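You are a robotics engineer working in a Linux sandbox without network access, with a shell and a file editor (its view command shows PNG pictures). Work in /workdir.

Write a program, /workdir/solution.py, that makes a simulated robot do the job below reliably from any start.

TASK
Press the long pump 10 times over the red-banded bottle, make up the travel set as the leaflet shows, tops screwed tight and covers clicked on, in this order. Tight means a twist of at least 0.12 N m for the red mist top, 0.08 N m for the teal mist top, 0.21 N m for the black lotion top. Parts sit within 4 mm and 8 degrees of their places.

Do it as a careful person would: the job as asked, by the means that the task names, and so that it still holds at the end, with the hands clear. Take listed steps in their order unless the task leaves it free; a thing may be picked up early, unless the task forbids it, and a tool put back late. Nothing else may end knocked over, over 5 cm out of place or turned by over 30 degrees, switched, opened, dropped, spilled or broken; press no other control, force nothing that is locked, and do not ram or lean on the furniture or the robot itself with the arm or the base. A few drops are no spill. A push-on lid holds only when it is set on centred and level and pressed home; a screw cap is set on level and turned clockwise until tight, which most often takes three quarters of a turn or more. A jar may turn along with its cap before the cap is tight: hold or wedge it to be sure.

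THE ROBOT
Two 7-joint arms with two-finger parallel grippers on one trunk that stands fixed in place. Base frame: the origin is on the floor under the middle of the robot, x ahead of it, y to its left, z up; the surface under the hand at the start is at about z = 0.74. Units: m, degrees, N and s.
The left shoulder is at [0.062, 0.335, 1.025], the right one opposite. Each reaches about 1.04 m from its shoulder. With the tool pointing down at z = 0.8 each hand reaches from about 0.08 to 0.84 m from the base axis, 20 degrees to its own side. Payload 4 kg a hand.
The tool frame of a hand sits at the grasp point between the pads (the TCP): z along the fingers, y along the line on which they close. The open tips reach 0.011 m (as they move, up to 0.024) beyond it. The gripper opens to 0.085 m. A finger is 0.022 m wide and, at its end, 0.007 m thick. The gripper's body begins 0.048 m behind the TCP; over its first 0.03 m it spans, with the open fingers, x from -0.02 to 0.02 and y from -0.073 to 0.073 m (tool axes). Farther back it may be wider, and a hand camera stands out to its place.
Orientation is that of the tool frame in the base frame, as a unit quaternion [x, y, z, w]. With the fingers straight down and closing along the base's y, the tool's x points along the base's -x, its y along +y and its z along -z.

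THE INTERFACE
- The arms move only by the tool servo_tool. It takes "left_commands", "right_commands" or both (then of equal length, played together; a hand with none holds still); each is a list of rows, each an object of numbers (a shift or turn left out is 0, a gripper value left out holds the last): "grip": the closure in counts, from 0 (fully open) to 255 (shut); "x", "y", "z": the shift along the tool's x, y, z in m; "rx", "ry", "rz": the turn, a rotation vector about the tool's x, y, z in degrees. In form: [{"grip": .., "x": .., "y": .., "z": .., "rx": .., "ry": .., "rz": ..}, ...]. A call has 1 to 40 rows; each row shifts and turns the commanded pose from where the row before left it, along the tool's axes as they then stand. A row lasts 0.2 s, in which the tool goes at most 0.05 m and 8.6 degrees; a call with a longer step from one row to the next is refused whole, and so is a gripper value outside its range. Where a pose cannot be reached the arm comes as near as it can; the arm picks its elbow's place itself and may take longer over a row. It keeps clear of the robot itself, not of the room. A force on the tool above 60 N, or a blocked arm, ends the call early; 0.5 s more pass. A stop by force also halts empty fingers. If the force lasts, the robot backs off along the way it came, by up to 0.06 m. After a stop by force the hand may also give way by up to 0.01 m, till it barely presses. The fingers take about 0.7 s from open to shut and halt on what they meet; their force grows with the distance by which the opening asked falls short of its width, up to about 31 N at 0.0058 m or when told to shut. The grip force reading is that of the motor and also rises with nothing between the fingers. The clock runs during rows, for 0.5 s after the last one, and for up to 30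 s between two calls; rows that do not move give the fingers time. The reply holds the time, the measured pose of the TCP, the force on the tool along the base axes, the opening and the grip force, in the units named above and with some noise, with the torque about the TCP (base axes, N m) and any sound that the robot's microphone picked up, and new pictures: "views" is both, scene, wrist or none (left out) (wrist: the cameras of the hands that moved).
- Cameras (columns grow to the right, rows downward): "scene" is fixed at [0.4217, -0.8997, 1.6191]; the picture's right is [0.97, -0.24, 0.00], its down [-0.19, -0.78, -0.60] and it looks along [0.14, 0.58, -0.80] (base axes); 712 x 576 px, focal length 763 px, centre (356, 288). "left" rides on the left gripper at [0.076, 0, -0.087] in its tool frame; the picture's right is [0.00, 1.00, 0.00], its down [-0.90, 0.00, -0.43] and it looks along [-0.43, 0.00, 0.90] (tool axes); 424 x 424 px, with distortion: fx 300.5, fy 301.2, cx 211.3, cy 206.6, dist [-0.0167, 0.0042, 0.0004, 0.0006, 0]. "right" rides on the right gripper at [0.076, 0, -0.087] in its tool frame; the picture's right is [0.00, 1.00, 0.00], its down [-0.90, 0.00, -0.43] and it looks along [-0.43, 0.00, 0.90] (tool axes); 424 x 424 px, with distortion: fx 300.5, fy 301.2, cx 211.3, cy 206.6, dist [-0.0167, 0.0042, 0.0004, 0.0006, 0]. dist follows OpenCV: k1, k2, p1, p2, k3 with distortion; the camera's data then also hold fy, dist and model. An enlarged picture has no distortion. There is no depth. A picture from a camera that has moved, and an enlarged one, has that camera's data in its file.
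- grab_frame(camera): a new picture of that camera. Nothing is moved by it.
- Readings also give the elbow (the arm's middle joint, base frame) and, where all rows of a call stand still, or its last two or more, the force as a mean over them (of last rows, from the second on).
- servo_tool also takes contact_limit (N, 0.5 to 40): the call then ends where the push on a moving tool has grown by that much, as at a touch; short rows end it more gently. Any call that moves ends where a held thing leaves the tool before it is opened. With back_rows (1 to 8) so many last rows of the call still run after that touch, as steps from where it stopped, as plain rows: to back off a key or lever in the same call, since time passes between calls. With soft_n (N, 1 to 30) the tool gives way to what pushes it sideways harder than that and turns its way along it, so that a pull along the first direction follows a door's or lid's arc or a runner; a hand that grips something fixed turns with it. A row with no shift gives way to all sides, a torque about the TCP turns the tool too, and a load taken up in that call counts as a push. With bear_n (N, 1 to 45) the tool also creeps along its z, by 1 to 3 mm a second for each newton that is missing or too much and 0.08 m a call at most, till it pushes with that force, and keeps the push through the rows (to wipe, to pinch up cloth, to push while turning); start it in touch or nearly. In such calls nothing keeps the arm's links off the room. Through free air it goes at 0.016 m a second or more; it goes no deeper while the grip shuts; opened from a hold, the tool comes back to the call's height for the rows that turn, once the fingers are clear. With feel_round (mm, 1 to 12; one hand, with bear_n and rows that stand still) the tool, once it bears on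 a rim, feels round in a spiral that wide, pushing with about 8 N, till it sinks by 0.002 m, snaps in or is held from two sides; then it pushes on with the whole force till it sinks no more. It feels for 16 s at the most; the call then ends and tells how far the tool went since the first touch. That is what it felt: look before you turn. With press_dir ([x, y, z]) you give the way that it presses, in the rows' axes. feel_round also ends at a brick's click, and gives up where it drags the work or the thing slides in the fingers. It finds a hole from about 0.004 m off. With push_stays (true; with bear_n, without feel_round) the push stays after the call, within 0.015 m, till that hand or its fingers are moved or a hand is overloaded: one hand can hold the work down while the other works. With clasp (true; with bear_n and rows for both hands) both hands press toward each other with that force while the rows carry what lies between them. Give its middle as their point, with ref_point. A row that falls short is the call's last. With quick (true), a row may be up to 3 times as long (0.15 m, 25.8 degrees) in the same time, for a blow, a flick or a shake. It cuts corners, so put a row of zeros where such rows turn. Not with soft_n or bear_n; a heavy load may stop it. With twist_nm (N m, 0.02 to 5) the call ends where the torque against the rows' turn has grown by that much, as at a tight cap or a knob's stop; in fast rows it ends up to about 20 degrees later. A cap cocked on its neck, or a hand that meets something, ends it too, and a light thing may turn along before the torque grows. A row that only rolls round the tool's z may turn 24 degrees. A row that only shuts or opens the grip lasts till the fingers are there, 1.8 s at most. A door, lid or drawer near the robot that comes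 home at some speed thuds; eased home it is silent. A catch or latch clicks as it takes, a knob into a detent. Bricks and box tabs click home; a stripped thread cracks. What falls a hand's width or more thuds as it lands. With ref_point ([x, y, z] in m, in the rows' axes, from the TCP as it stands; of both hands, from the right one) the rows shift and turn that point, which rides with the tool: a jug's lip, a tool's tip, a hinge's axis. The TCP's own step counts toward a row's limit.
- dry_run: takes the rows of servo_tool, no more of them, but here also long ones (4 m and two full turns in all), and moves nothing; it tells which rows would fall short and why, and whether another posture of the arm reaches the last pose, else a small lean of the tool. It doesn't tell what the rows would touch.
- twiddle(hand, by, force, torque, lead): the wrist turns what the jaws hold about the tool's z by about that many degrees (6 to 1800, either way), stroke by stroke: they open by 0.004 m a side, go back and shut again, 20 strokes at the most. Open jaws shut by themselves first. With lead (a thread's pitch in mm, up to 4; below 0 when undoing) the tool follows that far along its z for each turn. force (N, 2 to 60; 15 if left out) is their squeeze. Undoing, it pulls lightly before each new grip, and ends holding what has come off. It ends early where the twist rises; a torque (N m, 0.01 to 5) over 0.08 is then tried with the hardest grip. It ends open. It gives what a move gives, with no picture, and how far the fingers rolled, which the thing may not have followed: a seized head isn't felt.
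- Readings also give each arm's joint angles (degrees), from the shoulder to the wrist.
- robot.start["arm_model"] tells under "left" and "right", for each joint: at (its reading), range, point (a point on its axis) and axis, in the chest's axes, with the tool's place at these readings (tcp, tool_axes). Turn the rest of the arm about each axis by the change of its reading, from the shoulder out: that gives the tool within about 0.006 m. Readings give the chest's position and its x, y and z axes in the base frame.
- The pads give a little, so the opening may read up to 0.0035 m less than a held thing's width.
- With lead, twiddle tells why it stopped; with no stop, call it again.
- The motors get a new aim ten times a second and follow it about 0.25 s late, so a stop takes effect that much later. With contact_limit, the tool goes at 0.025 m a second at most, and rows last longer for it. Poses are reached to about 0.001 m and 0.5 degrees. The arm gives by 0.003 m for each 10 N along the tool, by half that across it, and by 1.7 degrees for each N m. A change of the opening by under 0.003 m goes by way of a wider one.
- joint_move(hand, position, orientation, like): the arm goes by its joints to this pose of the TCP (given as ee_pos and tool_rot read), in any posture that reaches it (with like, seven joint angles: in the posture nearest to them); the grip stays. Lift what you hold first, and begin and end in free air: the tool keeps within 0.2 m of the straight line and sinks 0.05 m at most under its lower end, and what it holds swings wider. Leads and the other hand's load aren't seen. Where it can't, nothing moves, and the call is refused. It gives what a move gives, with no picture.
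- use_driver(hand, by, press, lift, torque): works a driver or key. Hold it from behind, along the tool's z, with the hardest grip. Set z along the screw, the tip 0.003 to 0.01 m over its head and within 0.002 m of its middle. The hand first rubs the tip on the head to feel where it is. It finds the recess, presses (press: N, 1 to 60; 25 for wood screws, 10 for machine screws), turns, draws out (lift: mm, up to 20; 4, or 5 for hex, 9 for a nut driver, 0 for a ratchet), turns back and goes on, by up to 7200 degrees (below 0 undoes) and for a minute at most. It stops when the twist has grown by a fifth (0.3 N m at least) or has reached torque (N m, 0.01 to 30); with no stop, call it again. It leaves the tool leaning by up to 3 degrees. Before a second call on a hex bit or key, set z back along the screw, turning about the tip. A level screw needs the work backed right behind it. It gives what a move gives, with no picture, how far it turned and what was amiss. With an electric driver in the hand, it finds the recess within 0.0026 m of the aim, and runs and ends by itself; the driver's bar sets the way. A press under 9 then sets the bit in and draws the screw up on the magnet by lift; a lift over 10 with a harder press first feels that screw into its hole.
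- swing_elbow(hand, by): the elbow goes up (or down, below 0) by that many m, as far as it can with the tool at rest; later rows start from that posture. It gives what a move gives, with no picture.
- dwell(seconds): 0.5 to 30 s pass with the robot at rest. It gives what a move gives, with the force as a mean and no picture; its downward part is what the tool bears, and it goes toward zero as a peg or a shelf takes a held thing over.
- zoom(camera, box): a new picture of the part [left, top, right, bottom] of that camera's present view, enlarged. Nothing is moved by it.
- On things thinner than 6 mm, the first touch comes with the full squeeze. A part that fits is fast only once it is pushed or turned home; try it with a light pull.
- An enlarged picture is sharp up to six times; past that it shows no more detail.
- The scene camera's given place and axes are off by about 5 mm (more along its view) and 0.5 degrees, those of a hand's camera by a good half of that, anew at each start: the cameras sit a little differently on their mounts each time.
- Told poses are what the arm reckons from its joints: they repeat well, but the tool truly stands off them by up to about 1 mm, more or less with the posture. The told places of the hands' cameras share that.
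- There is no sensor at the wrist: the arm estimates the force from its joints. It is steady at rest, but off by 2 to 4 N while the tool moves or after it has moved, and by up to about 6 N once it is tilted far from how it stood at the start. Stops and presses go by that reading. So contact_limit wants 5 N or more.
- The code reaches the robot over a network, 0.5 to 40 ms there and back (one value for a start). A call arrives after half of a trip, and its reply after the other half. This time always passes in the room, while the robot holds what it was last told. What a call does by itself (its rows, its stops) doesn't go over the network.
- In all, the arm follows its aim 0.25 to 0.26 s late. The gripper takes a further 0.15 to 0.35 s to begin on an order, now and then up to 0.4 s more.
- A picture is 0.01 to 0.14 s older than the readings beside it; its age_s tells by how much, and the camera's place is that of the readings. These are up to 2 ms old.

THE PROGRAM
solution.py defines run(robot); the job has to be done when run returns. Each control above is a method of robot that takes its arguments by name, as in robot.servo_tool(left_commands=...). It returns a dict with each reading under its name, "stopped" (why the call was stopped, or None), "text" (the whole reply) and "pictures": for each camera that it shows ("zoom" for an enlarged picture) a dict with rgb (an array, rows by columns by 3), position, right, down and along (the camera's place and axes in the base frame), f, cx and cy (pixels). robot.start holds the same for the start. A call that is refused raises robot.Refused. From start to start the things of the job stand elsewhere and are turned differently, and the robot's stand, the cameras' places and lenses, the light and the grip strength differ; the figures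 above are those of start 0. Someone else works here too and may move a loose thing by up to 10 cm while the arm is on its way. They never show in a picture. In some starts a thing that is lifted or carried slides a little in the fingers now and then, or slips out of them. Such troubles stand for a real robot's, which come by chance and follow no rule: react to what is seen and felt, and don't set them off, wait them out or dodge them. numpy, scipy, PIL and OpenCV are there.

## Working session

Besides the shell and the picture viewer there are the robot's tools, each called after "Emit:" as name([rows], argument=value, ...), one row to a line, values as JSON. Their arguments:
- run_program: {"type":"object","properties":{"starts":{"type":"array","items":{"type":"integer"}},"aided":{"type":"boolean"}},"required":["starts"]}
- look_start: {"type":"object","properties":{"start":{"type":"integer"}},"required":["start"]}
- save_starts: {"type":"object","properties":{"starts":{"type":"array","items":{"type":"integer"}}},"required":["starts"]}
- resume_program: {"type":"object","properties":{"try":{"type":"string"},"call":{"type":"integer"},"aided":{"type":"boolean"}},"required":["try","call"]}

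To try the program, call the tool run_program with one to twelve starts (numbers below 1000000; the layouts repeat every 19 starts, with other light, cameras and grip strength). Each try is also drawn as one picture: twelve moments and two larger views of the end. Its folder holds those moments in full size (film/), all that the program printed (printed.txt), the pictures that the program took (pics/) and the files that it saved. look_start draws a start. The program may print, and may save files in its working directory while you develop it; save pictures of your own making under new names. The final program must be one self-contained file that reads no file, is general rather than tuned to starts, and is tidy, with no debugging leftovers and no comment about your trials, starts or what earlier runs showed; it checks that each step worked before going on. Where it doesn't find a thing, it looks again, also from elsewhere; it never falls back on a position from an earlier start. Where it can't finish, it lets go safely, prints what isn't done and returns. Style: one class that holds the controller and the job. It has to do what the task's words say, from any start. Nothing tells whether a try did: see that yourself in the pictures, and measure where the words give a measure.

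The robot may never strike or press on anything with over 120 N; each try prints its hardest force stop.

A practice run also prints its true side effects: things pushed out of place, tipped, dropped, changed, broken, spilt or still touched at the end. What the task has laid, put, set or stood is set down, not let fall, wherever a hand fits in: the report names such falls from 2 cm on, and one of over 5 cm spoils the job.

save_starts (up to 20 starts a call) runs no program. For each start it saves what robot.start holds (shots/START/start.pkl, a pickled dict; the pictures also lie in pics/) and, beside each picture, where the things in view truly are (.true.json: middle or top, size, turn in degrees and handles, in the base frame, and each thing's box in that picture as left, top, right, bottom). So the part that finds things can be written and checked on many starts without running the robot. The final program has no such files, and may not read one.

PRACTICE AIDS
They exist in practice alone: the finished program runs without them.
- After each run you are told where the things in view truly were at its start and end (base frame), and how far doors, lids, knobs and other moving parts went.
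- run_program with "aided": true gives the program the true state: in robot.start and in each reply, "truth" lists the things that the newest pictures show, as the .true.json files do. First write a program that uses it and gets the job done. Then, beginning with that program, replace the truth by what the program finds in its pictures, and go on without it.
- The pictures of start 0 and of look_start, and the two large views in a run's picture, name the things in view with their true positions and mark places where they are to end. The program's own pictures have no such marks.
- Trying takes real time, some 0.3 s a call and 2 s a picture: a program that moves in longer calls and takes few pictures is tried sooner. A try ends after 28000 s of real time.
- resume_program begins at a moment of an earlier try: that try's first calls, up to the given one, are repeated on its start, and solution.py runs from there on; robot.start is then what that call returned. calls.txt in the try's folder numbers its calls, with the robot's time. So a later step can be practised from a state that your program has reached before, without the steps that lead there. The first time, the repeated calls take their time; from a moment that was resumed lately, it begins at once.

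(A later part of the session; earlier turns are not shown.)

Emit:
run_program(starts=[38,39,40,41,42,43,44,45,46,47,48,49])

```text
start 38: the program ran to its end; ended at 986 s after 683 calls; force stops 0; side effects: none; picture: runs/026_start38/film.png
truly, at the start (base frame, m): long pump middle [0.697, -0.552, 0.94], slid to -0.0 (shut 0.0, open 0.02); red-banded bottle middle [0.561, -0.416, 0.785], turned 106.0 degrees; bamboo caddy middle [0.522, -0.209, 0.755], turned -113.0 degrees; teal-banded bottle middle [0.558, -0.612, 0.785], turned -61.0 degrees; black-banded bottle middle [0.49, -0.431, 0.785], turned 143.0 degrees; balm jar middle [0.697, -0.321, 0.762], turned -174.0 degrees; red mist top middle [0.75, -0.197, 0.794], turned 175.0 degrees; red cover middle [0.631, -0.186, 0.754], turned -5.0 degrees; teal mist top middle [0.746, -0.245, 0.794], turned 175.0 degrees; teal cover middle [0.657, -0.123, 0.754], turned -5.0 degrees; black lotion top middle [0.755, -0.149, 0.793], turned 175.0 degrees
truly, at the end (base frame, m): long pump middle [0.698, -0.552, 0.94], slid to -0.0 (shut 0.0, open 0.02); red-banded bottle middle [0.399, -0.315, 0.791], turned 136.0 degrees; bamboo caddy middle [0.464, -0.279, 0.755], turned 30.0 degrees; teal-banded bottle middle [0.441, -0.291, 0.791], turned -72.0 degrees; black-banded bottle middle [0.481, -0.268, 0.791], turned -60.0 degrees; balm jar middle [0.527, -0.241, 0.768], turned 107.0 degrees; red mist top middle [0.399, -0.315, 0.799], turned -15.0 degrees; red cover middle [0.399, -0.315, 0.853], turned -6.0 degrees; teal mist top middle [0.441, -0.291, 0.799], turned -15.0 degrees; teal cover middle [0.441, -0.291, 0.853], turned -6.0 degrees; black lotion top middle [0.481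, -0.268, 0.798], turned 31.0 degrees; teal mist button middle [0.441, -0.291, 0.857], slid to -0.0 (shut 0.0, open 0.005); black lotion pump middle [0.486, -0.265, 0.857], slid to -0.0 (shut 0.0, open 0.006); red mist button middle [0.399, -0.315, 0.857], slid to -0.0 (shut 0.0, open 0.005); arcade stick case middle [0.655, 0.225, 0.787], turned -90.0 degrees; red arcade button middle [0.57, 0.035, 0.754], turned 0.0 degrees
truly, parts that move: long pump slides from 0 (shut) to 20 (open) mm: -0 at the start, -0 to 20 on the way, -0 at the end; teal mist button slides from 0 (shut) to 5 (open) mm: -0 at the start, -0 to -0 on the way, -0 at the end; red mist button slides from 0 (shut) to 5 (open) mm: -0 at the start, -0 to -0 on the way, -0 at the end; black lotion pump slides from 0 (shut) to 6 (open) mm: -0 at the start, -0 to -0 on the way, -0 at the end
the teal top: the teal top did not go in
the jar: the jar did not go in
the jar: the caddy has been moved
The travel set is made up.

start 39: the program ran to its end; ended at 755 s after 507 calls; force stops 0; side effects: none; picture: runs/026_start39/film.png
truly, at the start (base frame, m): long pump middle [0.685, -0.608, 0.94], slid to -0.0 (shut 0.0, open 0.02); red-banded bottle middle [0.459, -0.363, 0.785], turned -103.0 degrees; bamboo caddy middle [0.65, -0.434, 0.755], turned 153.0 degrees; teal-banded bottle middle [0.409, -0.696, 0.785], turned 130.0 degrees; black-banded bottle middle [0.512, -0.671, 0.785], turned -158.0 degrees; balm jar middle [0.719, -0.11, 0.762], turned -166.0 degrees; red mist top middle [0.662, -0.257, 0.794], turned 174.0 degrees; red cover middle [0.543, -0.244, 0.754], turned -6.0 degrees; teal mist top middle [0.657, -0.304, 0.794], turned 174.0 degrees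; teal cover middle [0.569, -0.181, 0.754], turned -6.0 degrees; black lotion top middle [0.667, -0.209, 0.793], turned 174.0 degrees; blue arcade button middle [0.52, -0.075, 0.754], turned 0.0 degrees; red arcade button middle [0.52, -0.015, 0.754], turned 0.0 degrees
truly, at the end (base frame, m): long pump middle [0.686, -0.608, 0.94], slid to -0.0 (shut 0.0, open 0.02); red-banded bottle middle [0.556, -0.429, 0.791], turned -98.0 degrees; bamboo caddy middle [0.491, -0.465, 0.755], turned -151.0 degrees; teal-banded bottle middle [0.515, -0.451, 0.791], turned 132.0 degrees; black-banded bottle middle [0.473, -0.477, 0.791], turned -7.0 degrees; balm jar middle [0.426, -0.502, 0.768], turned -165.0 degrees; red mist top middle [0.556, -0.429, 0.799], turned -30.0 degrees; red cover middle [0.556, -0.429, 0.853], turned -5.0 degrees; teal mist top middle [0.515, -0.451, 0.799], turned -5.0 degrees; teal cover middle [0.515, -0.451, 0.853], turned -7.0 degrees; black lotion top middle [0.473, -0.477, 0.798], turned -150.0 degrees; black lotion pump middle [0.468, -0.479, 0.857], slid to -0.0 (shut 0.0, open 0.006); teal mist button middle [0.515, -0.451, 0.857], slid to -0.0 (shut 0.0, open 0.005); red mist button middle [0.556, -0.429, 0.857], slid to -0.0 (shut 0.0, open 0.005); arcade stick case middle [0.605, 0.175, 0.787], turned -90.0 degrees; long-spouted pump top middle [0.693, -0.62, 0.829], turned -149.0 degrees
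truly, parts that move: long pump slides from 0 (shut) to 20 (open) mm: -0 at the start, -0 to 20 on the way, -0 at the end; teal mist button slides from 0 (shut) to 5 (open) mm: -0 at the start, -0 to -0 on the way, -0 at the end; red mist button slides from 0 (shut) to 5 (open) mm: -0 at the start, -0 to -0 on the way, -0 at the end; black lotion pump slides from 0 (shut) to 6 (open) mm: -0 at the start, -0 to -0 on the way, -0 at the end
The travel set is made up.

start 40: the program ran to its end; ended at 775 s after 520 calls; force stops 0; side effects: none; picture: runs/026_start40/film.png
truly, at the start (base frame, m): long pump middle [0.684, -0.553, 0.94], slid to -0.0 (shut 0.0, open 0.02); red-banded bottle middle [0.51, -0.68, 0.785], turned -37.0 degrees; bamboo caddy middle [0.514, -0.453, 0.755], turned -71.0 degrees; teal-banded bottle middle [0.655, -0.399, 0.785], turned 55.0 degrees; black-banded bottle middle [0.509, -0.194, 0.785], turned 45.0 degrees; balm jar middle [0.732, -0.438, 0.762], turned 174.0 degrees; red mist top middle [0.679, -0.193, 0.794], turned 179.0 degrees; red cover middle [0.559, -0.19, 0.754], turned -1.0 degrees; teal mist top middle [0.678, -0.241, 0.794], turned 179.0 degrees; teal cover middle [0.581, -0.125, 0.754], turned -1.0 degrees; black lotion top middle [0.68, -0.145, 0.793], turned 179.0 degrees; red arcade button middle [0.52, -0.015, 0.754], turned 0.0 degrees; blue arcade button middle [0.52, -0.075, 0.754], turned 0.0 degrees; black lotion pump middle [0.675, -0.145, 0.851], slid to -0.0 (shut 0.0, open 0.006); red arcade button middle [0.58, -0.015, 0.754], turned 0.0 degrees; yellow arcade button middle [0.58, -0.075, 0.754], turned 0.0 degrees
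truly, at the end (base frame, m): long pump middle [0.685, -0.553, 0.94], slid to -0.0 (shut 0.0, open 0.02); red-banded bottle middle [0.556, -0.421, 0.791], turned -44.0 degrees; bamboo caddy middle [0.492, -0.461, 0.755], turned -149.0 degrees; teal-banded bottle middle [0.514, -0.449, 0.791], turned 58.0 degrees; black-banded bottle middle [0.474, -0.473, 0.791], turned -159.0 degrees; balm jar middle [0.428, -0.5, 0.768], turned -137.0 degrees; red mist top middle [0.556, -0.421, 0.799], turned -48.0 degrees; red cover middle [0.556, -0.421, 0.853], turned -3.0 degrees; teal mist top middle [0.514, -0.449, 0.799], turned 3.0 degrees; teal cover middle [0.514, -0.449, 0.853], turned -1.0 degrees; black lotion top middle [0.474, -0.473, 0.798], turned -148.0 degrees; black lotion pump middle [0.469, -0.476, 0.857], slid to -0.0 (shut 0.0, open 0.006); teal mist button middle [0.514, -0.449, 0.857], slid to -0.0 (shut 0.0, open 0.005); red mist button middle [0.556, -0.421, 0.857], slid to -0.0 (shut 0.0, open 0.005); long-spouted pump top middle [0.688, -0.567, 0.829], turned -170.0 degrees; arcade stick case middle [0.605, 0.175, 0.787], turned -90.0 degrees
truly, parts that move: long pump slides from 0 (shut) to 20 (open) mm: -0 at the start, -0 to 20 on the way, -0 at the end; black lotion pump slides from 0 (shut) to 6 (open) mm: -0 at the start, -0 to -0 on the way, -0 at the end; teal mist button slides from 0 (shut) to 5 (open) mm: -0 at the start, -0 to -0 on the way, -0 at the end; red mist button slides from 0 (shut) to 5 (open) mm: -0 at the start, -0 to -0 on the way, -0 at the end
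The travel set is made up.

start 41: the program ran to its end; ended at 747 s after 514 calls; force stops 0; side effects: none; picture: runs/026_start41/film.png
truly, at the start (base frame, m): long pump middle [0.791, -0.545, 0.94], slid to -0.0 (shut 0.0, open 0.02); red-banded bottle middle [0.478, -0.535, 0.785], turned -136.0 degrees; bamboo caddy middle [0.612, -0.342, 0.755], turned -97.0 degrees; teal-banded bottle middle [0.464, -0.384, 0.785], turned 33.0 degrees; black-banded bottle middle [0.66, -0.548, 0.785], turned 119.0 degrees; balm jar middle [0.574, -0.562, 0.762], turned -30.0 degrees; red mist top middle [0.724, -0.175, 0.794], turned 179.0 degrees; red cover middle [0.604, -0.172, 0.754], turned -1.0 degrees; teal mist top middle [0.723, -0.223, 0.794], turned 179.0 degrees; teal cover middle [0.626, -0.108, 0.754], turned -1.0 degrees; black lotion top middle [0.725, -0.127, 0.793], turned 179.0 degrees; black lotion pump middle [0.72, -0.127, 0.851], slid to -0.0 (shut 0.0, open 0.006); blue arcade button middle [0.57, -0.025, 0.754], turned 0.0 degrees; red arcade button middle [0.57, 0.035, 0.754], turned 0.0 degrees; red mist button middle [0.724, -0.175, 0.851], slid to -0.0 (shut 0.0, open 0.005)
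truly, at the end (base frame, m): long pump middle [0.791, -0.545, 0.94], slid to -0.0 (shut 0.0, open 0.02); red-banded bottle middle [0.648, -0.355, 0.791], turned -75.0 degrees; bamboo caddy middle [0.59, -0.402, 0.755], turned -142.0 degrees; teal-banded bottle middle [0.61, -0.385, 0.791], turned 30.0 degrees; black-banded bottle middle [0.572, -0.414, 0.791], turned -93.0 degrees; balm jar middle [0.531, -0.447, 0.768], turned -29.0 degrees; red mist top middle [0.648, -0.355, 0.799], turned -13.0 degrees; red cover middle [0.648, -0.355, 0.853], turned -4.0 degrees; teal mist top middle [0.61, -0.385, 0.799], turned -7.0 degrees; teal cover middle [0.61, -0.385, 0.853], turned -2.0 degrees; black lotion top middle [0.572, -0.414, 0.798], turned -141.0 degrees; black lotion pump middle [0.568, -0.417, 0.857], slid to -0.0 (shut 0.0, open 0.006); teal mist button middle [0.61, -0.385, 0.857], slid to -0.0 (shut 0.0, open 0.005); red mist button middle [0.648, -0.355, 0.857], slid to -0.0 (shut 0.0, open 0.005); long-spouted pump top middle [0.804, -0.552, 0.829], turned -119.0 degrees; arcade stick case middle [0.655, 0.225, 0.787], turned -90.0 degrees
truly, parts that move: long pump slides from 0 (shut) to 20 (open) mm: -0 at the start, -0 to 20 on the way, -0 at the end; black lotion pump slides from 0 (shut) to 6 (open) mm: -0 at the start, -0 to -0 on the way, -0 at the end; red mist button slides from 0 (shut) to 5 (open) mm: -0 at the start, -0 to -0 on the way, -0 at the end; teal mist button slides from 0 (shut) to 5 (open) mm: -0 at the start, -0 to -0 on the way, -0 at the end
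The travel set is made up.

start 42: the program ran to its end; ended at 788 s after 546 calls; force stops 0; side effects: none; picture: runs/026_start42/film.png
truly, at the start (base frame, m): long pump middle [0.773, -0.634, 0.94], slid to -0.0 (shut 0.0, open 0.02); red-banded bottle middle [0.666, -0.559, 0.785], turned -178.0 degrees; bamboo caddy middle [0.58, -0.372, 0.755], turned -141.0 degrees; teal-banded bottle middle [0.588, -0.581, 0.785], turned 97.0 degrees; black-banded bottle middle [0.803, -0.462, 0.785], turned -35.0 degrees; balm jar middle [0.784, -0.334, 0.762], turned 177.0 degrees; red mist top middle [0.75, -0.187, 0.794], turned -176.0 degrees; red cover middle [0.63, -0.196, 0.754], turned 4.0 degrees; teal mist top middle [0.753, -0.235, 0.794], turned -176.0 degrees; teal cover middle [0.646, -0.129, 0.754], turned 4.0 degrees; black lotion top middle [0.747, -0.139, 0.793], turned -176.0 degrees; black lotion pump middle [0.741, -0.14, 0.851], slid to -0.0 (shut 0.0, open 0.006); blue arcade button middle [0.62, -0.075, 0.754], turned 0.0 degrees; red arcade button middle [0.62, -0.015, 0.754], turned 0.0 degrees; red mist button middle [0.75, -0.187, 0.851], slid to -0.0 (shut 0.0, open 0.005); yellow arcade button middle [0.68, -0.075, 0.754], turned 0.0 degrees
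truly, at the end (base frame, m): long pump middle [0.774, -0.635, 0.94], slid to -0.0 (shut 0.0, open 0.02); red-banded bottle middle [0.649, -0.333, 0.791], turned -172.0 degrees; bamboo caddy middle [0.589, -0.379, 0.755], turned -143.0 degrees; teal-banded bottle middle [0.611, -0.361, 0.791], turned 82.0 degrees; black-banded bottle middle [0.572, -0.39, 0.791], turned 125.0 degrees; balm jar middle [0.529, -0.423, 0.768], turned 178.0 degrees; red mist top middle [0.649, -0.333, 0.799], turned -12.0 degrees; red cover middle [0.649, -0.333, 0.853], turned 3.0 degrees; teal mist top middle [0.611, -0.361, 0.799], turned 7.0 degrees; teal cover middle [0.611, -0.361, 0.853], turned 34.0 degrees; black lotion top middle [0.572, -0.39, 0.798], turned -141.0 degrees; black lotion pump middle [0.568, -0.394, 0.857], slid to -0.0 (shut 0.0, open 0.006); teal mist button middle [0.611, -0.361, 0.857], slid to -0.0 (shut 0.0, open 0.005); red mist button middle [0.649, -0.333, 0.857], slid to -0.0 (shut 0.0, open 0.005); drying stand middle [0.75, -0.187, 0.78], turned -86.0 degrees; arcade stick case middle [0.705, 0.175, 0.787], turned -90.0 degrees
truly, parts that move: long pump slides from 0 (shut) to 20 (open) mm: -0 at the start, -0 to 20 on the way, -0 at the end; black lotion pump slides from 0 (shut) to 6 (open) mm: -0 at the start, -0 to -0 on the way, -0 at the end; red mist button slides from 0 (shut) to 5 (open) mm: -0 at the start, -0 to -0 on the way, -0 at the end; teal mist button slides from 0 (shut) to 5 (open) mm: -0 at the start, -0 to -0 on the way, -0 at the end
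The travel set is made up.

start 43: the program ran to its end; ended at 783 s after 526 calls; force stops 0; side effects: none; picture: runs/026_start43/film.png
truly, at the start (base frame, m): long pump middle [0.645, -0.552, 0.94], slid to -0.0 (shut 0.0, open 0.02); red-banded bottle middle [0.454, -0.372, 0.785], turned -16.0 degrees; bamboo caddy middle [0.613, -0.394, 0.755], turned -178.0 degrees; teal-banded bottle middle [0.378, -0.336, 0.785], turned 157.0 degrees; black-banded bottle middle [0.309, -0.534, 0.785], turned 4.0 degrees; balm jar middle [0.538, -0.568, 0.762], turned -5.0 degrees; red mist top middle [0.569, -0.24, 0.794], turned 172.0 degrees; red cover middle [0.45, -0.224, 0.754], turned -8.0 degrees; teal mist top middle [0.562, -0.287, 0.794], turned 172.0 degrees; teal cover middle [0.479, -0.162, 0.754], turned -8.0 degrees; black lotion top middle [0.575, -0.192, 0.793], turned 172.0 degrees; black lotion pump middle [0.57, -0.192, 0.851], slid to -0.0 (shut 0.0, open 0.006); blue arcade button middle [0.52, -0.025, 0.754], turned 0.0 degrees; red mist button middle [0.569, -0.24, 0.851], slid to -0.0 (shut 0.0, open 0.005); red arcade button middle [0.52, 0.035, 0.754], turned 0.0 degrees; yellow arcade button middle [0.58, -0.025, 0.754], turned 0.0 degrees
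truly, at the end (base frame, m): long pump middle [0.646, -0.553, 0.94], slid to -0.0 (shut 0.0, open 0.02); red-banded bottle middle [0.406, -0.493, 0.791], turned -16.0 degrees; bamboo caddy middle [0.47, -0.457, 0.755], turned 29.0 degrees; teal-banded bottle middle [0.447, -0.469, 0.791], turned 137.0 degrees; black-banded bottle middle [0.489, -0.446, 0.791], turned -14.0 degrees; balm jar middle [0.536, -0.421, 0.768], turned -105.0 degrees; red mist top middle [0.406, -0.493, 0.799], turned -41.0 degrees; red cover middle [0.406, -0.493, 0.853], turned -13.0 degrees; teal mist top middle [0.447, -0.469, 0.799], turned -23.0 degrees; teal cover middle [0.447, -0.469, 0.853], turned -8.0 degrees; black lotion top middle [0.489, -0.446, 0.798], turned 29.0 degrees; teal mist button middle [0.447, -0.469, 0.857], slid to -0.0 (shut 0.0, open 0.005); black lotion pump middle [0.493, -0.444, 0.857], slid to -0.0 (shut 0.0, open 0.006); red mist button middle [0.406, -0.493, 0.857], slid to -0.0 (shut 0.0, open 0.005); long-spouted pump top middle [0.646, -0.567, 0.829], turned -179.0 degrees; arcade stick case middle [0.605, 0.225, 0.787], turned -90.0 degrees
truly, parts that move: long pump slides from 0 (shut) to 20 (open) mm: -0 at the start, -0 to 20 on the way, -0 at the end; black lotion pump slides from 0 (shut) to 6 (open) mm: -0 at the start, -0 to -0 on the way, -0 at the end; red mist button slides from 0 (shut) to 5 (open) mm: -0 at the start, -0 to -0 on the way, -0 at the end; teal mist button slides from 0 (shut) to 5 (open) mm: -0 at the start, -0 to -0 on the way, -0 at the end
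The travel set is made up.

start 44: the program ran to its end; ended at 923 s after 639 calls; force stops 0; side effects: none; picture: runs/026_start44/film.png
truly, at the start (base frame, m): long pump middle [0.741, -0.533, 0.94], slid to -0.0 (shut 0.0, open 0.02); red-banded bottle middle [0.486, -0.503, 0.785], turned -96.0 degrees; bamboo caddy middle [0.487, -0.347, 0.755], turned 120.0 degrees; teal-banded bottle middle [0.672, -0.459, 0.785], turned 108.0 degrees; black-banded bottle middle [0.758, -0.406, 0.785], turned -21.0 degrees; balm jar middle [0.734, -0.693, 0.762], turned 160.0 degrees; red mist top middle [0.729, -0.251, 0.794], turned 168.0 degrees; red cover middle [0.612, -0.227, 0.754], turned -12.0 degrees; teal mist top middle [0.72, -0.298, 0.794], turned 168.0 degrees; teal cover middle [0.644, -0.168, 0.754], turned -12.0 degrees; black lotion top middle [0.739, -0.204, 0.793], turned 168.0 degrees; red arcade button middle [0.57, -0.015, 0.754], turned 0.0 degrees; blue arcade button middle [0.57, -0.075, 0.754], turned 0.0 degrees; red arcade button middle [0.63, -0.015, 0.754], turned 0.0 degrees; yellow arcade button middle [0.63, -0.075, 0.754], turned 0.0 degrees
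truly, at the end (base frame, m): long pump middle [0.742, -0.533, 0.94], slid to -0.0 (shut 0.0, open 0.02); red-banded bottle middle [0.393, -0.377, 0.791], turned -105.0 degrees; bamboo caddy middle [0.457, -0.34, 0.755], turned 31.0 degrees; teal-banded bottle middle [0.434, -0.352, 0.791], turned 75.0 degrees; black-banded bottle middle [0.476, -0.328, 0.791], turned 150.0 degrees; balm jar middle [0.522, -0.302, 0.768], turned 90.0 degrees; red mist top middle [0.393, -0.377, 0.799], turned -30.0 degrees; red cover middle [0.393, -0.377, 0.853], turned -12.0 degrees; teal mist top middle [0.434, -0.352, 0.799], turned -11.0 degrees; teal cover middle [0.435, -0.352, 0.853], turned -11.0 degrees; black lotion top middle [0.476, -0.328, 0.798], turned 33.0 degrees; teal mist button middle [0.435, -0.352, 0.857], slid to -0.0 (shut 0.0, open 0.005); black lotion pump middle [0.481, -0.325, 0.857], slid to -0.0 (shut 0.0, open 0.006); red mist button middle [0.393, -0.377, 0.857], slid to -0.0 (shut 0.0, open 0.005); arcade stick case middle [0.655, 0.175, 0.787], turned -90.0 degrees; red arcade button middle [0.57, -0.015, 0.754], turned 0.0 degrees
truly, parts that move: long pump slides from 0 (shut) to 20 (open) mm: -0 at the start, -0 to 20 on the way, -0 at the end; teal mist button slides from 0 (shut) to 5 (open) mm: -0 at the start, -0 to -0 on the way, -0 at the end; red mist button slides from 0 (shut) to 5 (open) mm: -0 at the start, -0 to -0 on the way, -0 at the end; black lotion pump slides from 0 (shut) to 6 (open) mm: -0 at the start, -0 to -0 on the way, -0 at the end
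the teal top: the teal top did not go in
The travel set is made up.

start 45: the program ran to its end; ended at 800 s after 538 calls; force stops 0; side effects: none; picture: runs/026_start45/film.png
truly, at the start (base frame, m): long pump middle [0.732, -0.672, 0.94], slid to -0.0 (shut 0.0, open 0.02); red-banded bottle middle [0.471, -0.539, 0.785], turned 139.0 degrees; bamboo caddy middle [0.613, -0.447, 0.755], turned -89.0 degrees; teal-banded bottle middle [0.527, -0.559, 0.785], turned -79.0 degrees; black-banded bottle middle [0.609, -0.613, 0.785], turned -122.0 degrees; balm jar middle [0.721, -0.527, 0.762], turned -161.0 degrees; red mist top middle [0.722, -0.308, 0.794], turned 175.0 degrees; red cover middle [0.603, -0.297, 0.754], turned -5.0 degrees; teal mist top middle [0.718, -0.355, 0.794], turned 175.0 degrees; teal cover middle [0.629, -0.234, 0.754], turned -5.0 degrees; black lotion top middle [0.727, -0.26, 0.793], turned 175.0 degrees; red arcade button middle [0.57, -0.065, 0.754], turned 0.0 degrees
truly, at the end (base frame, m): long pump middle [0.732, -0.672, 0.94], slid to -0.0 (shut 0.0, open 0.02); red-banded bottle middle [0.573, -0.405, 0.791], turned 135.0 degrees; bamboo caddy middle [0.51, -0.442, 0.755], turned -150.0 degrees; teal-banded bottle middle [0.533, -0.429, 0.791], turned -74.0 degrees; black-banded bottle middle [0.492, -0.454, 0.791], turned 37.0 degrees; balm jar middle [0.446, -0.479, 0.768], turned -150.0 degrees; red mist top middle [0.573, -0.405, 0.799], turned -28.0 degrees; red cover middle [0.573, -0.405, 0.853], turned -6.0 degrees; teal mist top middle [0.533, -0.429, 0.799], turned -4.0 degrees; teal cover middle [0.533, -0.429, 0.853], turned -7.0 degrees; black lotion top middle [0.492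, -0.454, 0.798], turned -149.0 degrees; black lotion pump middle [0.487, -0.456, 0.857], slid to -0.0 (shut 0.0, open 0.006); teal mist button middle [0.533, -0.429, 0.857], slid to -0.0 (shut 0.0, open 0.005); red mist button middle [0.573, -0.405, 0.857], slid to -0.0 (shut 0.0, open 0.005); arcade stick case middle [0.655, 0.125, 0.787], turned -90.0 degrees; drying stand middle [0.722, -0.308, 0.78], turned -95.0 degrees
truly, parts that move: long pump slides from 0 (shut) to 20 (open) mm: -0 at the start, -0 to 20 on the way, -0 at the end; teal mist button slides from 0 (shut) to 5 (open) mm: -0 at the start, -0 to -0 on the way, -0 at the end; red mist button slides from 0 (shut) to 5 (open) mm: -0 at the start, -0 to -0 on the way, -0 at the end; black lotion pump slides from 0 (shut) to 6 (open) mm: -0 at the start, -0 to -0 on the way, -0 at the end
The travel set is made up.

start 46: the program ran to its end; ended at 808 s after 529 calls; force stops 0; side effects: none; picture: runs/026_start46/film.png
truly, at the start (base frame, m): long pump middle [0.759, -0.52, 0.94], slid to -0.0 (shut 0.0, open 0.02); red-banded bottle middle [0.54, -0.412, 0.785], turned -156.0 degrees; bamboo caddy middle [0.611, -0.325, 0.755], turned -91.0 degrees; teal-banded bottle middle [0.774, -0.286, 0.785], turned -105.0 degrees; black-banded bottle middle [0.478, -0.245, 0.785], turned -72.0 degrees; balm jar middle [0.719, -0.352, 0.762], turned -167.0 degrees; red mist top middle [0.71, -0.164, 0.794], turned -179.0 degrees; red cover middle [0.59, -0.165, 0.754], turned 1.0 degrees; teal mist top middle [0.711, -0.212, 0.794], turned -179.0 degrees; teal cover middle [0.609, -0.1, 0.754], turned 1.0 degrees; black lotion top middle [0.71, -0.116, 0.793],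 turned -179.0 degrees; black lotion pump middle [0.704, -0.116, 0.851], slid to -0.0 (shut 0.0, open 0.006); red arcade button middle [0.57, 0.035, 0.754], turned 0.0 degrees; blue arcade button middle [0.57, -0.025, 0.754], turned 0.0 degrees
truly, at the end (base frame, m): long pump middle [0.76, -0.52, 0.94], slid to -0.0 (shut 0.0, open 0.02); red-banded bottle middle [0.611, -0.297, 0.791], turned -154.0 degrees; bamboo caddy middle [0.552, -0.344, 0.755], turned -142.0 degrees; teal-banded bottle middle [0.571, -0.327, 0.791], turned -127.0 degrees; black-banded bottle middle [0.535, -0.358, 0.791], turned 86.0 degrees; balm jar middle [0.494, -0.388, 0.768], turned -167.0 degrees; red mist top middle [0.611, -0.297, 0.799], turned -29.0 degrees; red cover middle [0.611, -0.297, 0.853], turned 1.0 degrees; teal mist top middle [0.571, -0.327, 0.799], turned -8.0 degrees; teal cover middle [0.571, -0.327, 0.853], turned 0.0 degrees; black lotion top middle [0.535, -0.358, 0.798], turned -142.0 degrees; black lotion pump middle [0.531, -0.361, 0.857], slid to -0.0 (shut 0.0, open 0.006); teal mist button middle [0.571, -0.327, 0.857], slid to -0.0 (shut 0.0, open 0.005); red mist button middle [0.611, -0.297, 0.857], slid to -0.0 (shut 0.0, open 0.005); arcade stick case middle [0.655, 0.225, 0.787], turned -90.0 degrees; long-spouted pump top middle [0.771, -0.529, 0.829], turned -133.0 degrees
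truly, parts that move: long pump slides from 0 (shut) to 20 (open) mm: -0 at the start, -0 to 20 on the way, -0 at the end; black lotion pump slides from 0 (shut) to 6 (open) mm: -0 at the start, -0 to -0 on the way, -0 at the end; teal mist button slides from 0 (shut) to 5 (open) mm: -0 at the start, -0 to -0 on the way, -0 at the end; red mist button slides from 0 (shut) to 5 (open) mm: -0 at the start, -0 to -0 on the way, -0 at the end
the teal bottle: the teal bottle slipped out of the fingers
the teal bottle: the teal bottle has been moved
The travel set is made up.

start 47: the program ran to its end; ended at 771 s after 517 calls; force stops 0; side effects: none; picture: runs/026_start47/film.png
truly, at the start (base frame, m): long pump middle [0.682, -0.54, 0.94], slid to -0.0 (shut 0.0, open 0.02); red-banded bottle middle [0.669, -0.656, 0.785], turned 36.0 degrees; bamboo caddy middle [0.695, -0.35, 0.755], turned -3.0 degrees; teal-banded bottle middle [0.565, -0.487, 0.785], turned -168.0 degrees; black-banded bottle middle [0.524, -0.407, 0.785], turned 89.0 degrees; balm jar middle [0.478, -0.558, 0.762], turned 89.0 degrees; red mist top middle [0.677, -0.188, 0.794], turned -169.0 degrees; red cover middle [0.559, -0.212, 0.754], turned 11.0 degrees; teal mist top middle [0.686, -0.235, 0.794], turned -169.0 degrees; teal cover middle [0.566, -0.144, 0.754], turned 11.0 degrees; black lotion top middle [0.667, -0.141, 0.793], turned -169.0 degrees; long-spouted pump top middle [0.691, -0.551, 0.829], turned -143.0 degrees; round sanitiser bottle middle [0.691, -0.551, 0.819], turned -143.0 degrees; teal mist button middle [0.686, -0.235, 0.851], slid to -0.0 (shut 0.0, open 0.005)
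truly, at the end (base frame, m): long pump middle [0.683, -0.54, 0.94], slid to -0.0 (shut 0.0, open 0.02); red-banded bottle middle [0.362, -0.377, 0.791], turned -12.0 degrees; bamboo caddy middle [0.427, -0.339, 0.755], turned 31.0 degrees; teal-banded bottle middle [0.403, -0.352, 0.791], turned -164.0 degrees; black-banded bottle middle [0.445, -0.328, 0.791], turned 72.0 degrees; balm jar middle [0.491, -0.302, 0.768], turned 89.0 degrees; red mist top middle [0.362, -0.377, 0.799], turned -36.0 degrees; red cover middle [0.362, -0.377, 0.853], turned 12.0 degrees; teal mist top middle [0.403, -0.352, 0.799], turned 11.0 degrees; teal cover middle [0.403, -0.352, 0.853], turned 6.0 degrees; black lotion top middle [0.445, -0.328, 0.798], turned 31.0 degrees; teal mist button middle [0.403, -0.352, 0.857], slid to -0.0 (shut 0.0, open 0.005); black lotion pump middle [0.449, -0.325, 0.857], slid to -0.0 (shut 0.0, open 0.006); red mist button middle [0.362, -0.377, 0.857], slid to -0.0 (shut 0.0, open 0.005); arcade stick case middle [0.655, 0.225, 0.787], turned -90.0 degrees; red arcade button middle [0.57, 0.035, 0.754], turned 0.0 degrees
truly, parts that move: long pump slides from 0 (shut) to 20 (open) mm: -0 at the start, -0 to 20 on the way, -0 at the end; teal mist button slides from 0 (shut) to 5 (open) mm: -0 at the start, -0 to -0 on the way, -0 at the end; red mist button slides from 0 (shut) to 5 (open) mm: -0 at the start, -0 to -0 on the way, -0 at the end; black lotion pump slides from 0 (shut) to 6 (open) mm: -0 at the start, -0 to -0 on the way, -0 at the end
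placing the caddy: the caddy has been moved
placing the caddy: the caddy has been moved
the black top: the black top did not go in
The travel set is made up.

start 48: the program ran to its end; ended at 782 s after 545 calls; force stops 0; side effects: none; picture: runs/026_start48/film.png
truly, at the start (base frame, m): long pump middle [0.743, -0.581, 0.94], slid to -0.0 (shut 0.0, open 0.02); red-banded bottle middle [0.753, -0.369, 0.785], turned -172.0 degrees; bamboo caddy middle [0.612, -0.376, 0.755], turned -84.0 degrees; teal-banded bottle middle [0.502, -0.37, 0.785], turned -124.0 degrees; black-banded bottle middle [0.702, -0.393, 0.785], turned -94.0 degrees; balm jar middle [0.509, -0.455, 0.762], turned -21.0 degrees; red mist top middle [0.701, -0.135, 0.794], turned -174.0 degrees; red cover middle [0.582, -0.147, 0.754], turned 6.0 degrees; teal mist top middle [0.706, -0.183, 0.794], turned -174.0 degrees; teal cover middle [0.595, -0.08, 0.754], turned 6.0 degrees; black lotion top middle [0.697, -0.087, 0.793], turned -174.0 degrees
truly, at the end (base frame, m): long pump middle [0.744, -0.581, 0.94], slid to -0.0 (shut 0.0, open 0.02); red-banded bottle middle [0.364, -0.316, 0.791], turned -163.0 degrees; bamboo caddy middle [0.43, -0.279, 0.755], turned 30.0 degrees; teal-banded bottle middle [0.407, -0.292, 0.791], turned -132.0 degrees; black-banded bottle middle [0.448, -0.268, 0.791], turned -112.0 degrees; balm jar middle [0.493, -0.242, 0.768], turned -21.0 degrees; red mist top middle [0.364, -0.316, 0.799], turned -26.0 degrees; red cover middle [0.364, -0.316, 0.853], turned -18.0 degrees; teal mist top middle [0.407, -0.292, 0.799], turned -2.0 degrees; teal cover middle [0.407, -0.292, 0.853], turned 26.0 degrees; black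 lotion top middle [0.448, -0.268, 0.798], turned 31.0 degrees; teal mist button middle [0.407, -0.292, 0.857], slid to -0.0 (shut 0.0, open 0.005); black lotion pump middle [0.452, -0.265, 0.857], slid to -0.0 (shut 0.0, open 0.006); red mist button middle [0.364, -0.316, 0.857], slid to -0.0 (shut 0.0, open 0.005); arcade stick case middle [0.655, 0.225, 0.787], turned -90.0 degrees; red arcade button middle [0.57, 0.035, 0.754], turned 0.0 degrees
truly, parts that move: long pump slides from 0 (shut) to 20 (open) mm: -0 at the start, -0 to 20 on the way, -0 at the end; teal mist button slides from 0 (shut) to 5 (open) mm: -0 at the start, -0 to -0 on the way, -0 at the end; red mist button slides from 0 (shut) to 5 (open) mm: -0 at the start, -0 to -0 on the way, -0 at the end; black lotion pump slides from 0 (shut) to 6 (open) mm: -0 at the start, -0 to -0 on the way, -0 at the end
the black top: the black top did not go in
The travel set is made up.

start 49: the program ran to its end; ended at 767 s after 531 calls; force stops 0; side effects: none; picture: runs/026_start49/film.png
truly, at the start (base frame, m): long pump middle [0.751, -0.557, 0.94], slid to -0.0 (shut 0.0, open 0.02); red-banded bottle middle [0.613, -0.443, 0.785], turned 20.0 degrees; bamboo caddy middle [0.452, -0.343, 0.755], turned 160.0 degrees; teal-banded bottle middle [0.535, -0.582, 0.785], turned 11.0 degrees; black-banded bottle middle [0.789, -0.373, 0.785], turned 62.0 degrees; balm jar middle [0.512, -0.113, 0.762], turned 0.0 degrees; red mist top middle [0.721, -0.197, 0.794], turned 177.0 degrees; red cover middle [0.601, -0.19, 0.754], turned -3.0 degrees; teal mist top middle [0.718, -0.244, 0.794], turned 177.0 degrees; teal cover middle [0.625, -0.126, 0.754], turned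 -3.0 degrees; black lotion top middle [0.724, -0.149, 0.793], turned 177.0 degrees; blue arcade button middle [0.57, -0.025, 0.754], turned 0.0 degrees; black lotion pump middle [0.718, -0.148, 0.851], slid to -0.0 (shut 0.0, open 0.006); red arcade button middle [0.57, 0.035, 0.754], turned 0.0 degrees; red mist button middle [0.721, -0.197, 0.851], slid to -0.0 (shut 0.0, open 0.005); yellow arcade button middle [0.63, -0.025, 0.754], turned 0.0 degrees
truly, at the end (base frame, m): long pump middle [0.752, -0.557, 0.94], slid to -0.0 (shut 0.0, open 0.02); red-banded bottle middle [0.39, -0.382, 0.791], turned 17.0 degrees; bamboo caddy middle [0.454, -0.344, 0.755], turned 31.0 degrees; teal-banded bottle middle [0.432, -0.358, 0.791], turned 12.0 degrees; black-banded bottle middle [0.473, -0.332, 0.791], turned 55.0 degrees; balm jar middle [0.519, -0.308, 0.768], turned -1.0 degrees; red mist top middle [0.39, -0.382, 0.799], turned -31.0 degrees; red cover middle [0.39, -0.382, 0.853], turned -5.0 degrees; teal mist top middle [0.432, -0.358, 0.799], turned -2.0 degrees; teal cover middle [0.432, -0.358, 0.853], turned -4.0 degrees; black lotion top middle [0.473, -0.332, 0.798], turned 32.0 degrees; teal mist button middle [0.432, -0.358, 0.857], slid to -0.0 (shut 0.0, open 0.005); black lotion pump middle [0.478, -0.329, 0.857], slid to -0.0 (shut 0.0, open 0.006); red mist button middle [0.39, -0.382, 0.857], slid to -0.0 (shut 0.0, open 0.005); arcade stick case middle [0.655, 0.225, 0.787], turned -90.0 degrees; red arcade button middle [0.57, 0.035, 0.754], turned 0.0 degrees
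truly, parts that move: long pump slides from 0 (shut) to 20 (open) mm: -0 at the start, -0 to 20 on the way, -0 at the end; black lotion pump slides from 0 (shut) to 6 (open) mm: -0 at the start, -0 to -0 on the way, -0 at the end; red mist button slides from 0 (shut) to 5 (open) mm: -0 at the start, -0 to -0 on the way, -0 at the end; teal mist button slides from 0 (shut) to 5 (open) mm: -0 at the start, -0 to -0 on the way, -0 at the end
the red top: the red top slipped out of the fingers
The travel set is made up.
```

View /workdir/runs/026_start49/film.png

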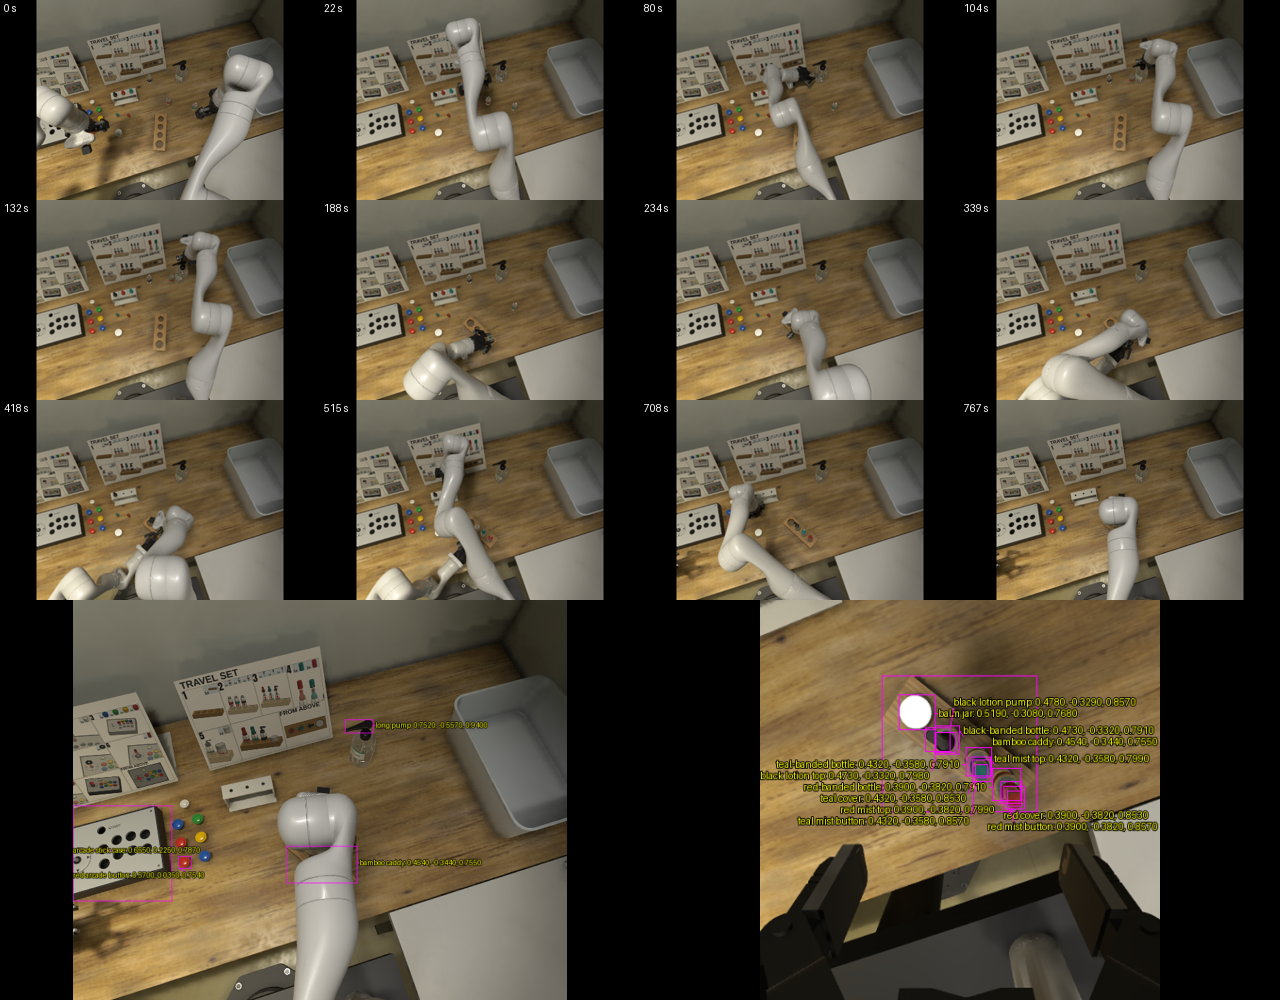

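```bash
cd /workdir; ls runs/026_start49 runs/026_start49/film; ls runs/026_start49/pics | wc -l; head -5 runs/026_start49/calls.txt; grep -n -i "left the tool\|thud\|crack" runs/026_start*/calls.txt | cut -c1-220
```

```text
runs/026_start49:
calls.txt
film
film.png
pics
printed.txt
solution.py

runs/026_start49/film:
00_0s.png
01_22s.png
02_80s.png
03_104s.png
04_132s.png
05_188s.png
06_234s.png
07_339s.png
08_418s.png
09_515s.png
10_708s.png
11_767s.png
136
1 3.0 s servo_tool
2 4.2 s joint_move
3 5.5 s servo_tool
4 6.2 s servo_tool
5 7.9 s servo_tool
```

```bash
cd /workdir; grep -c "felt in" runs/024_start*/log.txt | tr '\n' ' '; echo; grep -h "felt in" runs/02[1-4]_start*/log.txt | sort | uniq -c | tr '\n' ' '; echo; grep -n "did not go in" runs/02[1-4]_start*/log.txt | cut -c1-90; sed -n 255,303p runs/024_start28/log.txt | cut -c1-150
```

```text
runs/024_start12/log.txt:2 runs/024_start13/log.txt:1 runs/024_start14/log.txt:1 runs/024_start15/log.txt:1 runs/024_start16/log.txt:0 runs/024_start17/log.txt:1 runs/024_start18/log.txt:2 runs/024_start20/log.txt:2 runs/024_start21/log.txt:0 runs/024_start23/log.txt:0 runs/024_start25/log.txt:2 runs/024_start28/log.txt:7 
     16     felt in 1      13     felt in 10       1     felt in 2       3     felt in 3 
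runs/021_start10/log.txt:269:!!! setting on the red top: the red top did not go in
runs/021_start6/log.txt:168:!!! the red bottle: the red bottle did not go in
runs/021_start6/log.txt:479:!!! setting on the black top: the black top did not go in
runs/021_start9/log.txt:250:!!! setting on the red top: the red top did not go in
runs/024_start28/log.txt:278:!!! the red top: the red top did not go in
runs/024_start28/log.txt:514:!!! taking the hands clear: the red top did not go in
runs/024_start28/log.txt:539:!!! taking the hands clear: the red top did not go in
runs/024_start28/log.txt:564:!!! taking the hands clear: the red top did not go in
runs/024_start28/log.txt:589:!!! taking the hands clear: the red top did not go in
runs/024_start28/log.txt:618:!!! taking the hands clear: the red top did not go in
runs/024_start28/log.txt:643:!!! taking the hands clear: the red top did not go in
    load red top err [-0.6 -0.2] tilt 0 z [0.853, 0.946]/0.9274 yaw 160.0/142 (age 0) slid 0.0 seen [1.3 1.1 0.2]
    sight shift [-0.1  0.2] fit 0.84 [ 0.3645 -0.3788]
  #220 328.9 r1  [ 0.3629 -0.381   0.9548] y230.2 p-10.0 F [-0.5, 0.2, -0.2] Tz -0.01 g 0.0224 j [26, 4, 49, 123, -16, 52, 83]  
  #221 332.9 r17 conta=7 [ 0.3621 -0.3818  0.872 ] y230.1 p-10.4 F [-0.7, 0.0, 1.6] Tz 0.0 g 0.0224 j [18, 17, 46, 132, -36, 39, 106]  
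  #222 333.6 r1  [ 0.3621 -0.3821  0.8712] y230.0 p-9.9 F [-0.9, 0.1, 0.7] Tz -0.05 g 0.0224 j [18, 17, 46, 132, -36, 40, 105]  
  #223 334.3 r1  [ 0.363  -0.3814  0.871 ] y230.0 p-9.9 F [-0.6, -0.3, 0.5] Tz -0.01 g 0.0224 j [18, 17, 46, 132, -36, 40, 105]  
  #224 335.5 r5 conta=6 [ 0.362  -0.3802  0.8659] y230.1 p-9.9 F [-1.0, 1.6, 0.5] Tz -0.09 g 0.0224 j [17, 18, 45, 133, -37, 38, 106] stopped in row 3
    lower left 0.0061 red top err [-0.9  0.2] tilt 0 z [0.764, 0.857]/0.8384 yaw 159.0/142 (age 0)
  #225 336.2 r1  [ 0.3623 -0.3807  0.8623] y230.1 p-9.8 F [-0.2, 1.3, -1.5] Tz -0.01 g 0.0224 j [17, 18, 44, 133, -38, 38, 107]  
  #226 338.7 r10  [ 0.361  -0.3815  0.8666] y229.7 p-10.0 F [-1.5, 1.1, 1.3] Tz -0.14 g 0.0224 j [16, 17, 44, 132, -36, 38, 105]  
  #227 341.2 r10  [ 0.3644 -0.3803  0.8663] y230.3 p-10.1 F [-3.5, 0.3, 1.1] Tz -0.14 g 0.0224 j [17, 18, 44, 132, -37, 39, 106]  
  #228 343.7 r10  [ 0.3604 -0.3817  0.866 ] y230.1 p-10.0 F [-0.4, 0.6, 0.0] Tz 0.04 g 0.0224 j [15, 17, 43, 133, -36, 38, 105]  
  #229 346.2 r10  [ 0.3632 -0.3813  0.8654] y229.9 p-10.0 F [-3.7, 0.4, 0.3] Tz -0.26 g 0.0224 j [15, 18, 43, 132, -36, 38, 106]  
  #230 348.7 r10  [ 0.3617 -0.3822  0.8665] y230.1 p-9.9 F [-1.6, -0.1, 0.5] Tz -0.12 g 0.0224 j [16, 18, 44, 132, -37, 38, 106]  
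  #231 351.2 r10  [ 0.3636 -0.3809  0.866 ] y230.0 p-10.1 F [-1.6, 2.7, 0.1] Tz -0.12 g 0.0224 j [15, 17, 42, 132, -36, 38, 105]  
  #232 353.7 r10  [ 0.3599 -0.3811  0.866 ] y230.2 p-10.1 F [-1.0, 1.8, 0.9] Tz 0.02 g 0.0224 j [16, 17, 43, 133, -37, 38, 106]  
  #233 356.3 r10  [ 0.3642 -0.3832  0.8659] y230.2 p-9.8 F [-1.1, 0.8, 1.7] Tz -0.04 g 0.0224 j [14, 18, 42, 132, -36, 38, 105]  
  #234 358.8 r10  [ 0.3639 -0.3788  0.8661] y230.2 p-10.2 F [-3.1, -0.6, 3.5] Tz -0.03 g 0.0224 j [14, 17, 41, 132, -36, 38, 104]  
  #235 361.3 r10  [ 0.3601 -0.3803  0.866 ] y229.8 p-10.2 F [-0.8, 0.4, 1.2] Tz -0.15 g 0.0224 j [14, 17, 42, 133, -36, 38, 105]  
    felt in 10
  #236 362.2 r3 conta=8 [ 0.3604 -0.3802  0.8659] y229.7 p-10.2 F [-0.2, 0.7, 1.7] Tz -0.13 g 0.0224 j [15, 17, 42, 133, -36, 37, 105] stopped in row 
    lower left 0.0061 red top err [-0.3  0.3] tilt 0 z [0.764, 0.857]/0.8384 yaw 159.0/141 (age 0)
   cpu 1.2
!!! the red top: the red top did not go in
  #237 364.4 r8  [ 0.3608 -0.3794  0.9455] y230.3 p-9.9 F [-1.3, 0.5, 0.8] Tz -0.22 g 0.0224 j [23, 5, 46, 124, -17, 51, 83]  
  #238 365.5 l1  [ 0.3579 -0.368   0.7991] y119.9 p-80.2 F [-0.9, 1.8, 0.7] Tz 0.24 g 0.0385 j [65, 72, -9, 98, -10, -71, 10]  
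  #239 366.9 l4  [ 0.3317 -0.3214  0.8085] y119.8 p-80.2 F [0.5, -0.1, 0.6] Tz 0.36 g 0.0385 j [65, 70, -10, 108, -10, -80, 10]  
== 7 the red top  call 239 clock 366.9
  #241 367.8 r1  [ 0.3524 -0.3928  0.9555] y229.6 p-10.2 F [-2.1, 0.0, 0.9] Tz -0.23 g 0.0224 j [22, 2, 47, 124, -15, 52, 83]  
  #242 368.5 r1 views=wrist [ 0.3525 -0.3925  0.9552] y229.6 p-10.2 F [-2.0, 0.0, 1.3] Tz -0.18 g 0.0224 j [22, 2, 47, 124, -15, 52, 83]  
    load red top err [-0.2 -0. ] tilt 0 z [0.853, 0.947]/0.9277 yaw 159.0/141 (age 0) slid 0.0 seen [1.3 1.1 0.2]
    sight shift [-0.1 -0. ] fit 0.87 [ 0.3643 -0.3788]
  #244 369.3 l1  [ 0.3326 -0.325   0.8074] y119.9 p-80.2 F [-0.3, 0.5, 0.1] Tz 0.38 g 0.0385 j [65, 70, -10, 108, -10, -79, 10]  
  #245 370.2 l2  [ 0.3434 -0.3413  0.803 ] y119.9 p-79.6 F [-1.2, 1.2, 0.3] Tz 0.3 g 0.0385 j [65, 70, -10, 104, -10, -75, 10]  
  #246 370.9 l1  [ 0.3432 -0.3415  0.8035] y119.9 p-79.6 F [-1.7, 0.7, 0.3] Tz 0.41 g 0.0385 j [65, 70, -10, 104, -10, -75, 10]  
  #247 373.0 l7 conta=7 [ 0.3575 -0.3677  0.7984] y119.8 p-80.2 F [-1.4, 1.2, -0.1] Tz 0.49 g 0.0385 j [65, 72, -9, 98, -10, -71, 11]  
  #248 373.9 l1  [ 0.3582 -0.367   0.7994] y119.8 p-79.8 F [-1.2, 0.1, 0.8] Tz 0.42 g 0.0385 j [65, 72, -10, 98, -10, -71, 10]  
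  #249 374.6 l1  [ 0.3576 -0.3677  0.7991] y119.9 p-79.7 F [-0.8, 1.0, 0.0] Tz 0.4 g 0.0385 j [65, 72, -10, 98, -10, -70, 11]  
  #250 375.7 l1  [ 0.3574 -0.3677  0.7993] y119.9 p-79.7 F [-0.6, 1.2, 0.7] Tz 0.33 g 0.0307 j [65, 72, -10, 98, -10, -70, 11]  
  #252 376.5 r1  [ 0.3524 -0.3926  0.954 ] y230.1 p-9.7 F [-1.8, 0.1, 2.5] Tz -0.17 g 0.0224 j [22, 3, 47, 124, -15, 52, 84]  
  #253 377.2 r1 views=wrist [ 0.3526 -0.3926  0.9542] y230.1 p-9.8 F [-1.9, 0.2, 2.5] Tz -0.13 g 0.0224 j [22, 3, 47, 124, -15, 52, 84]  
    load red top err [-0.4 -0.1] tilt 0 z [0.852, 0.946]/0.9267 yaw 159.0/142 (age 0) slid 0.0 seen [1.3 1.1 0.2]
    sight shift [-0.2 -0.3] fit 0.85 [ 0.3641 -0.3791]
  #254 378.1 r1  [ 0.3619 -0.3814  0.955 ] y230.1 p-10.0 F [-2.6, -0.6, 1.8] Tz -0.16 g 0.0224 j [23, 4, 46, 124, -15, 52, 82]  
  #255 382.0 r17 conta=7 [ 0.3614 -0.3824  0.8709] y230.3 p-10.1 F [-1.4, 1.1, -1.2] Tz -0.02 g 0.0224 j [15, 16, 42, 132, -35, 39, 104]  
  #256 382.7 r1  [ 0.362  -0.3812  0.8702] y230.3 p-10.1 F [-2.0, 1.4, -0.7] Tz -0.06 g 0.0224 j [15, 17, 42, 132, -35, 39, 104]  
  #257 384.2 r4 conta=6 [ 0.3616 -0.3816  0.8593] y229.9 p-10.0 F [-1.0, 1.0, 1.5] Tz -0.02 g 0.0224 j [13, 18, 41, 133, -38, 36, 107] stopped in row 
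    lower left -0.0005 red top err [-0.3 -0.1] tilt 0 z [0.757, 0.851]/0.8318 yaw 159.0/141 (age 0)
  #258 384.9 r1  [ 0.3617 -0.3817  0.8593] y229.9 p-10.0 F [-1.3, 1.3, 4.3] Tz -0.04 g 0.0224 j [13, 18, 41, 133, -38, 36, 107]  
```

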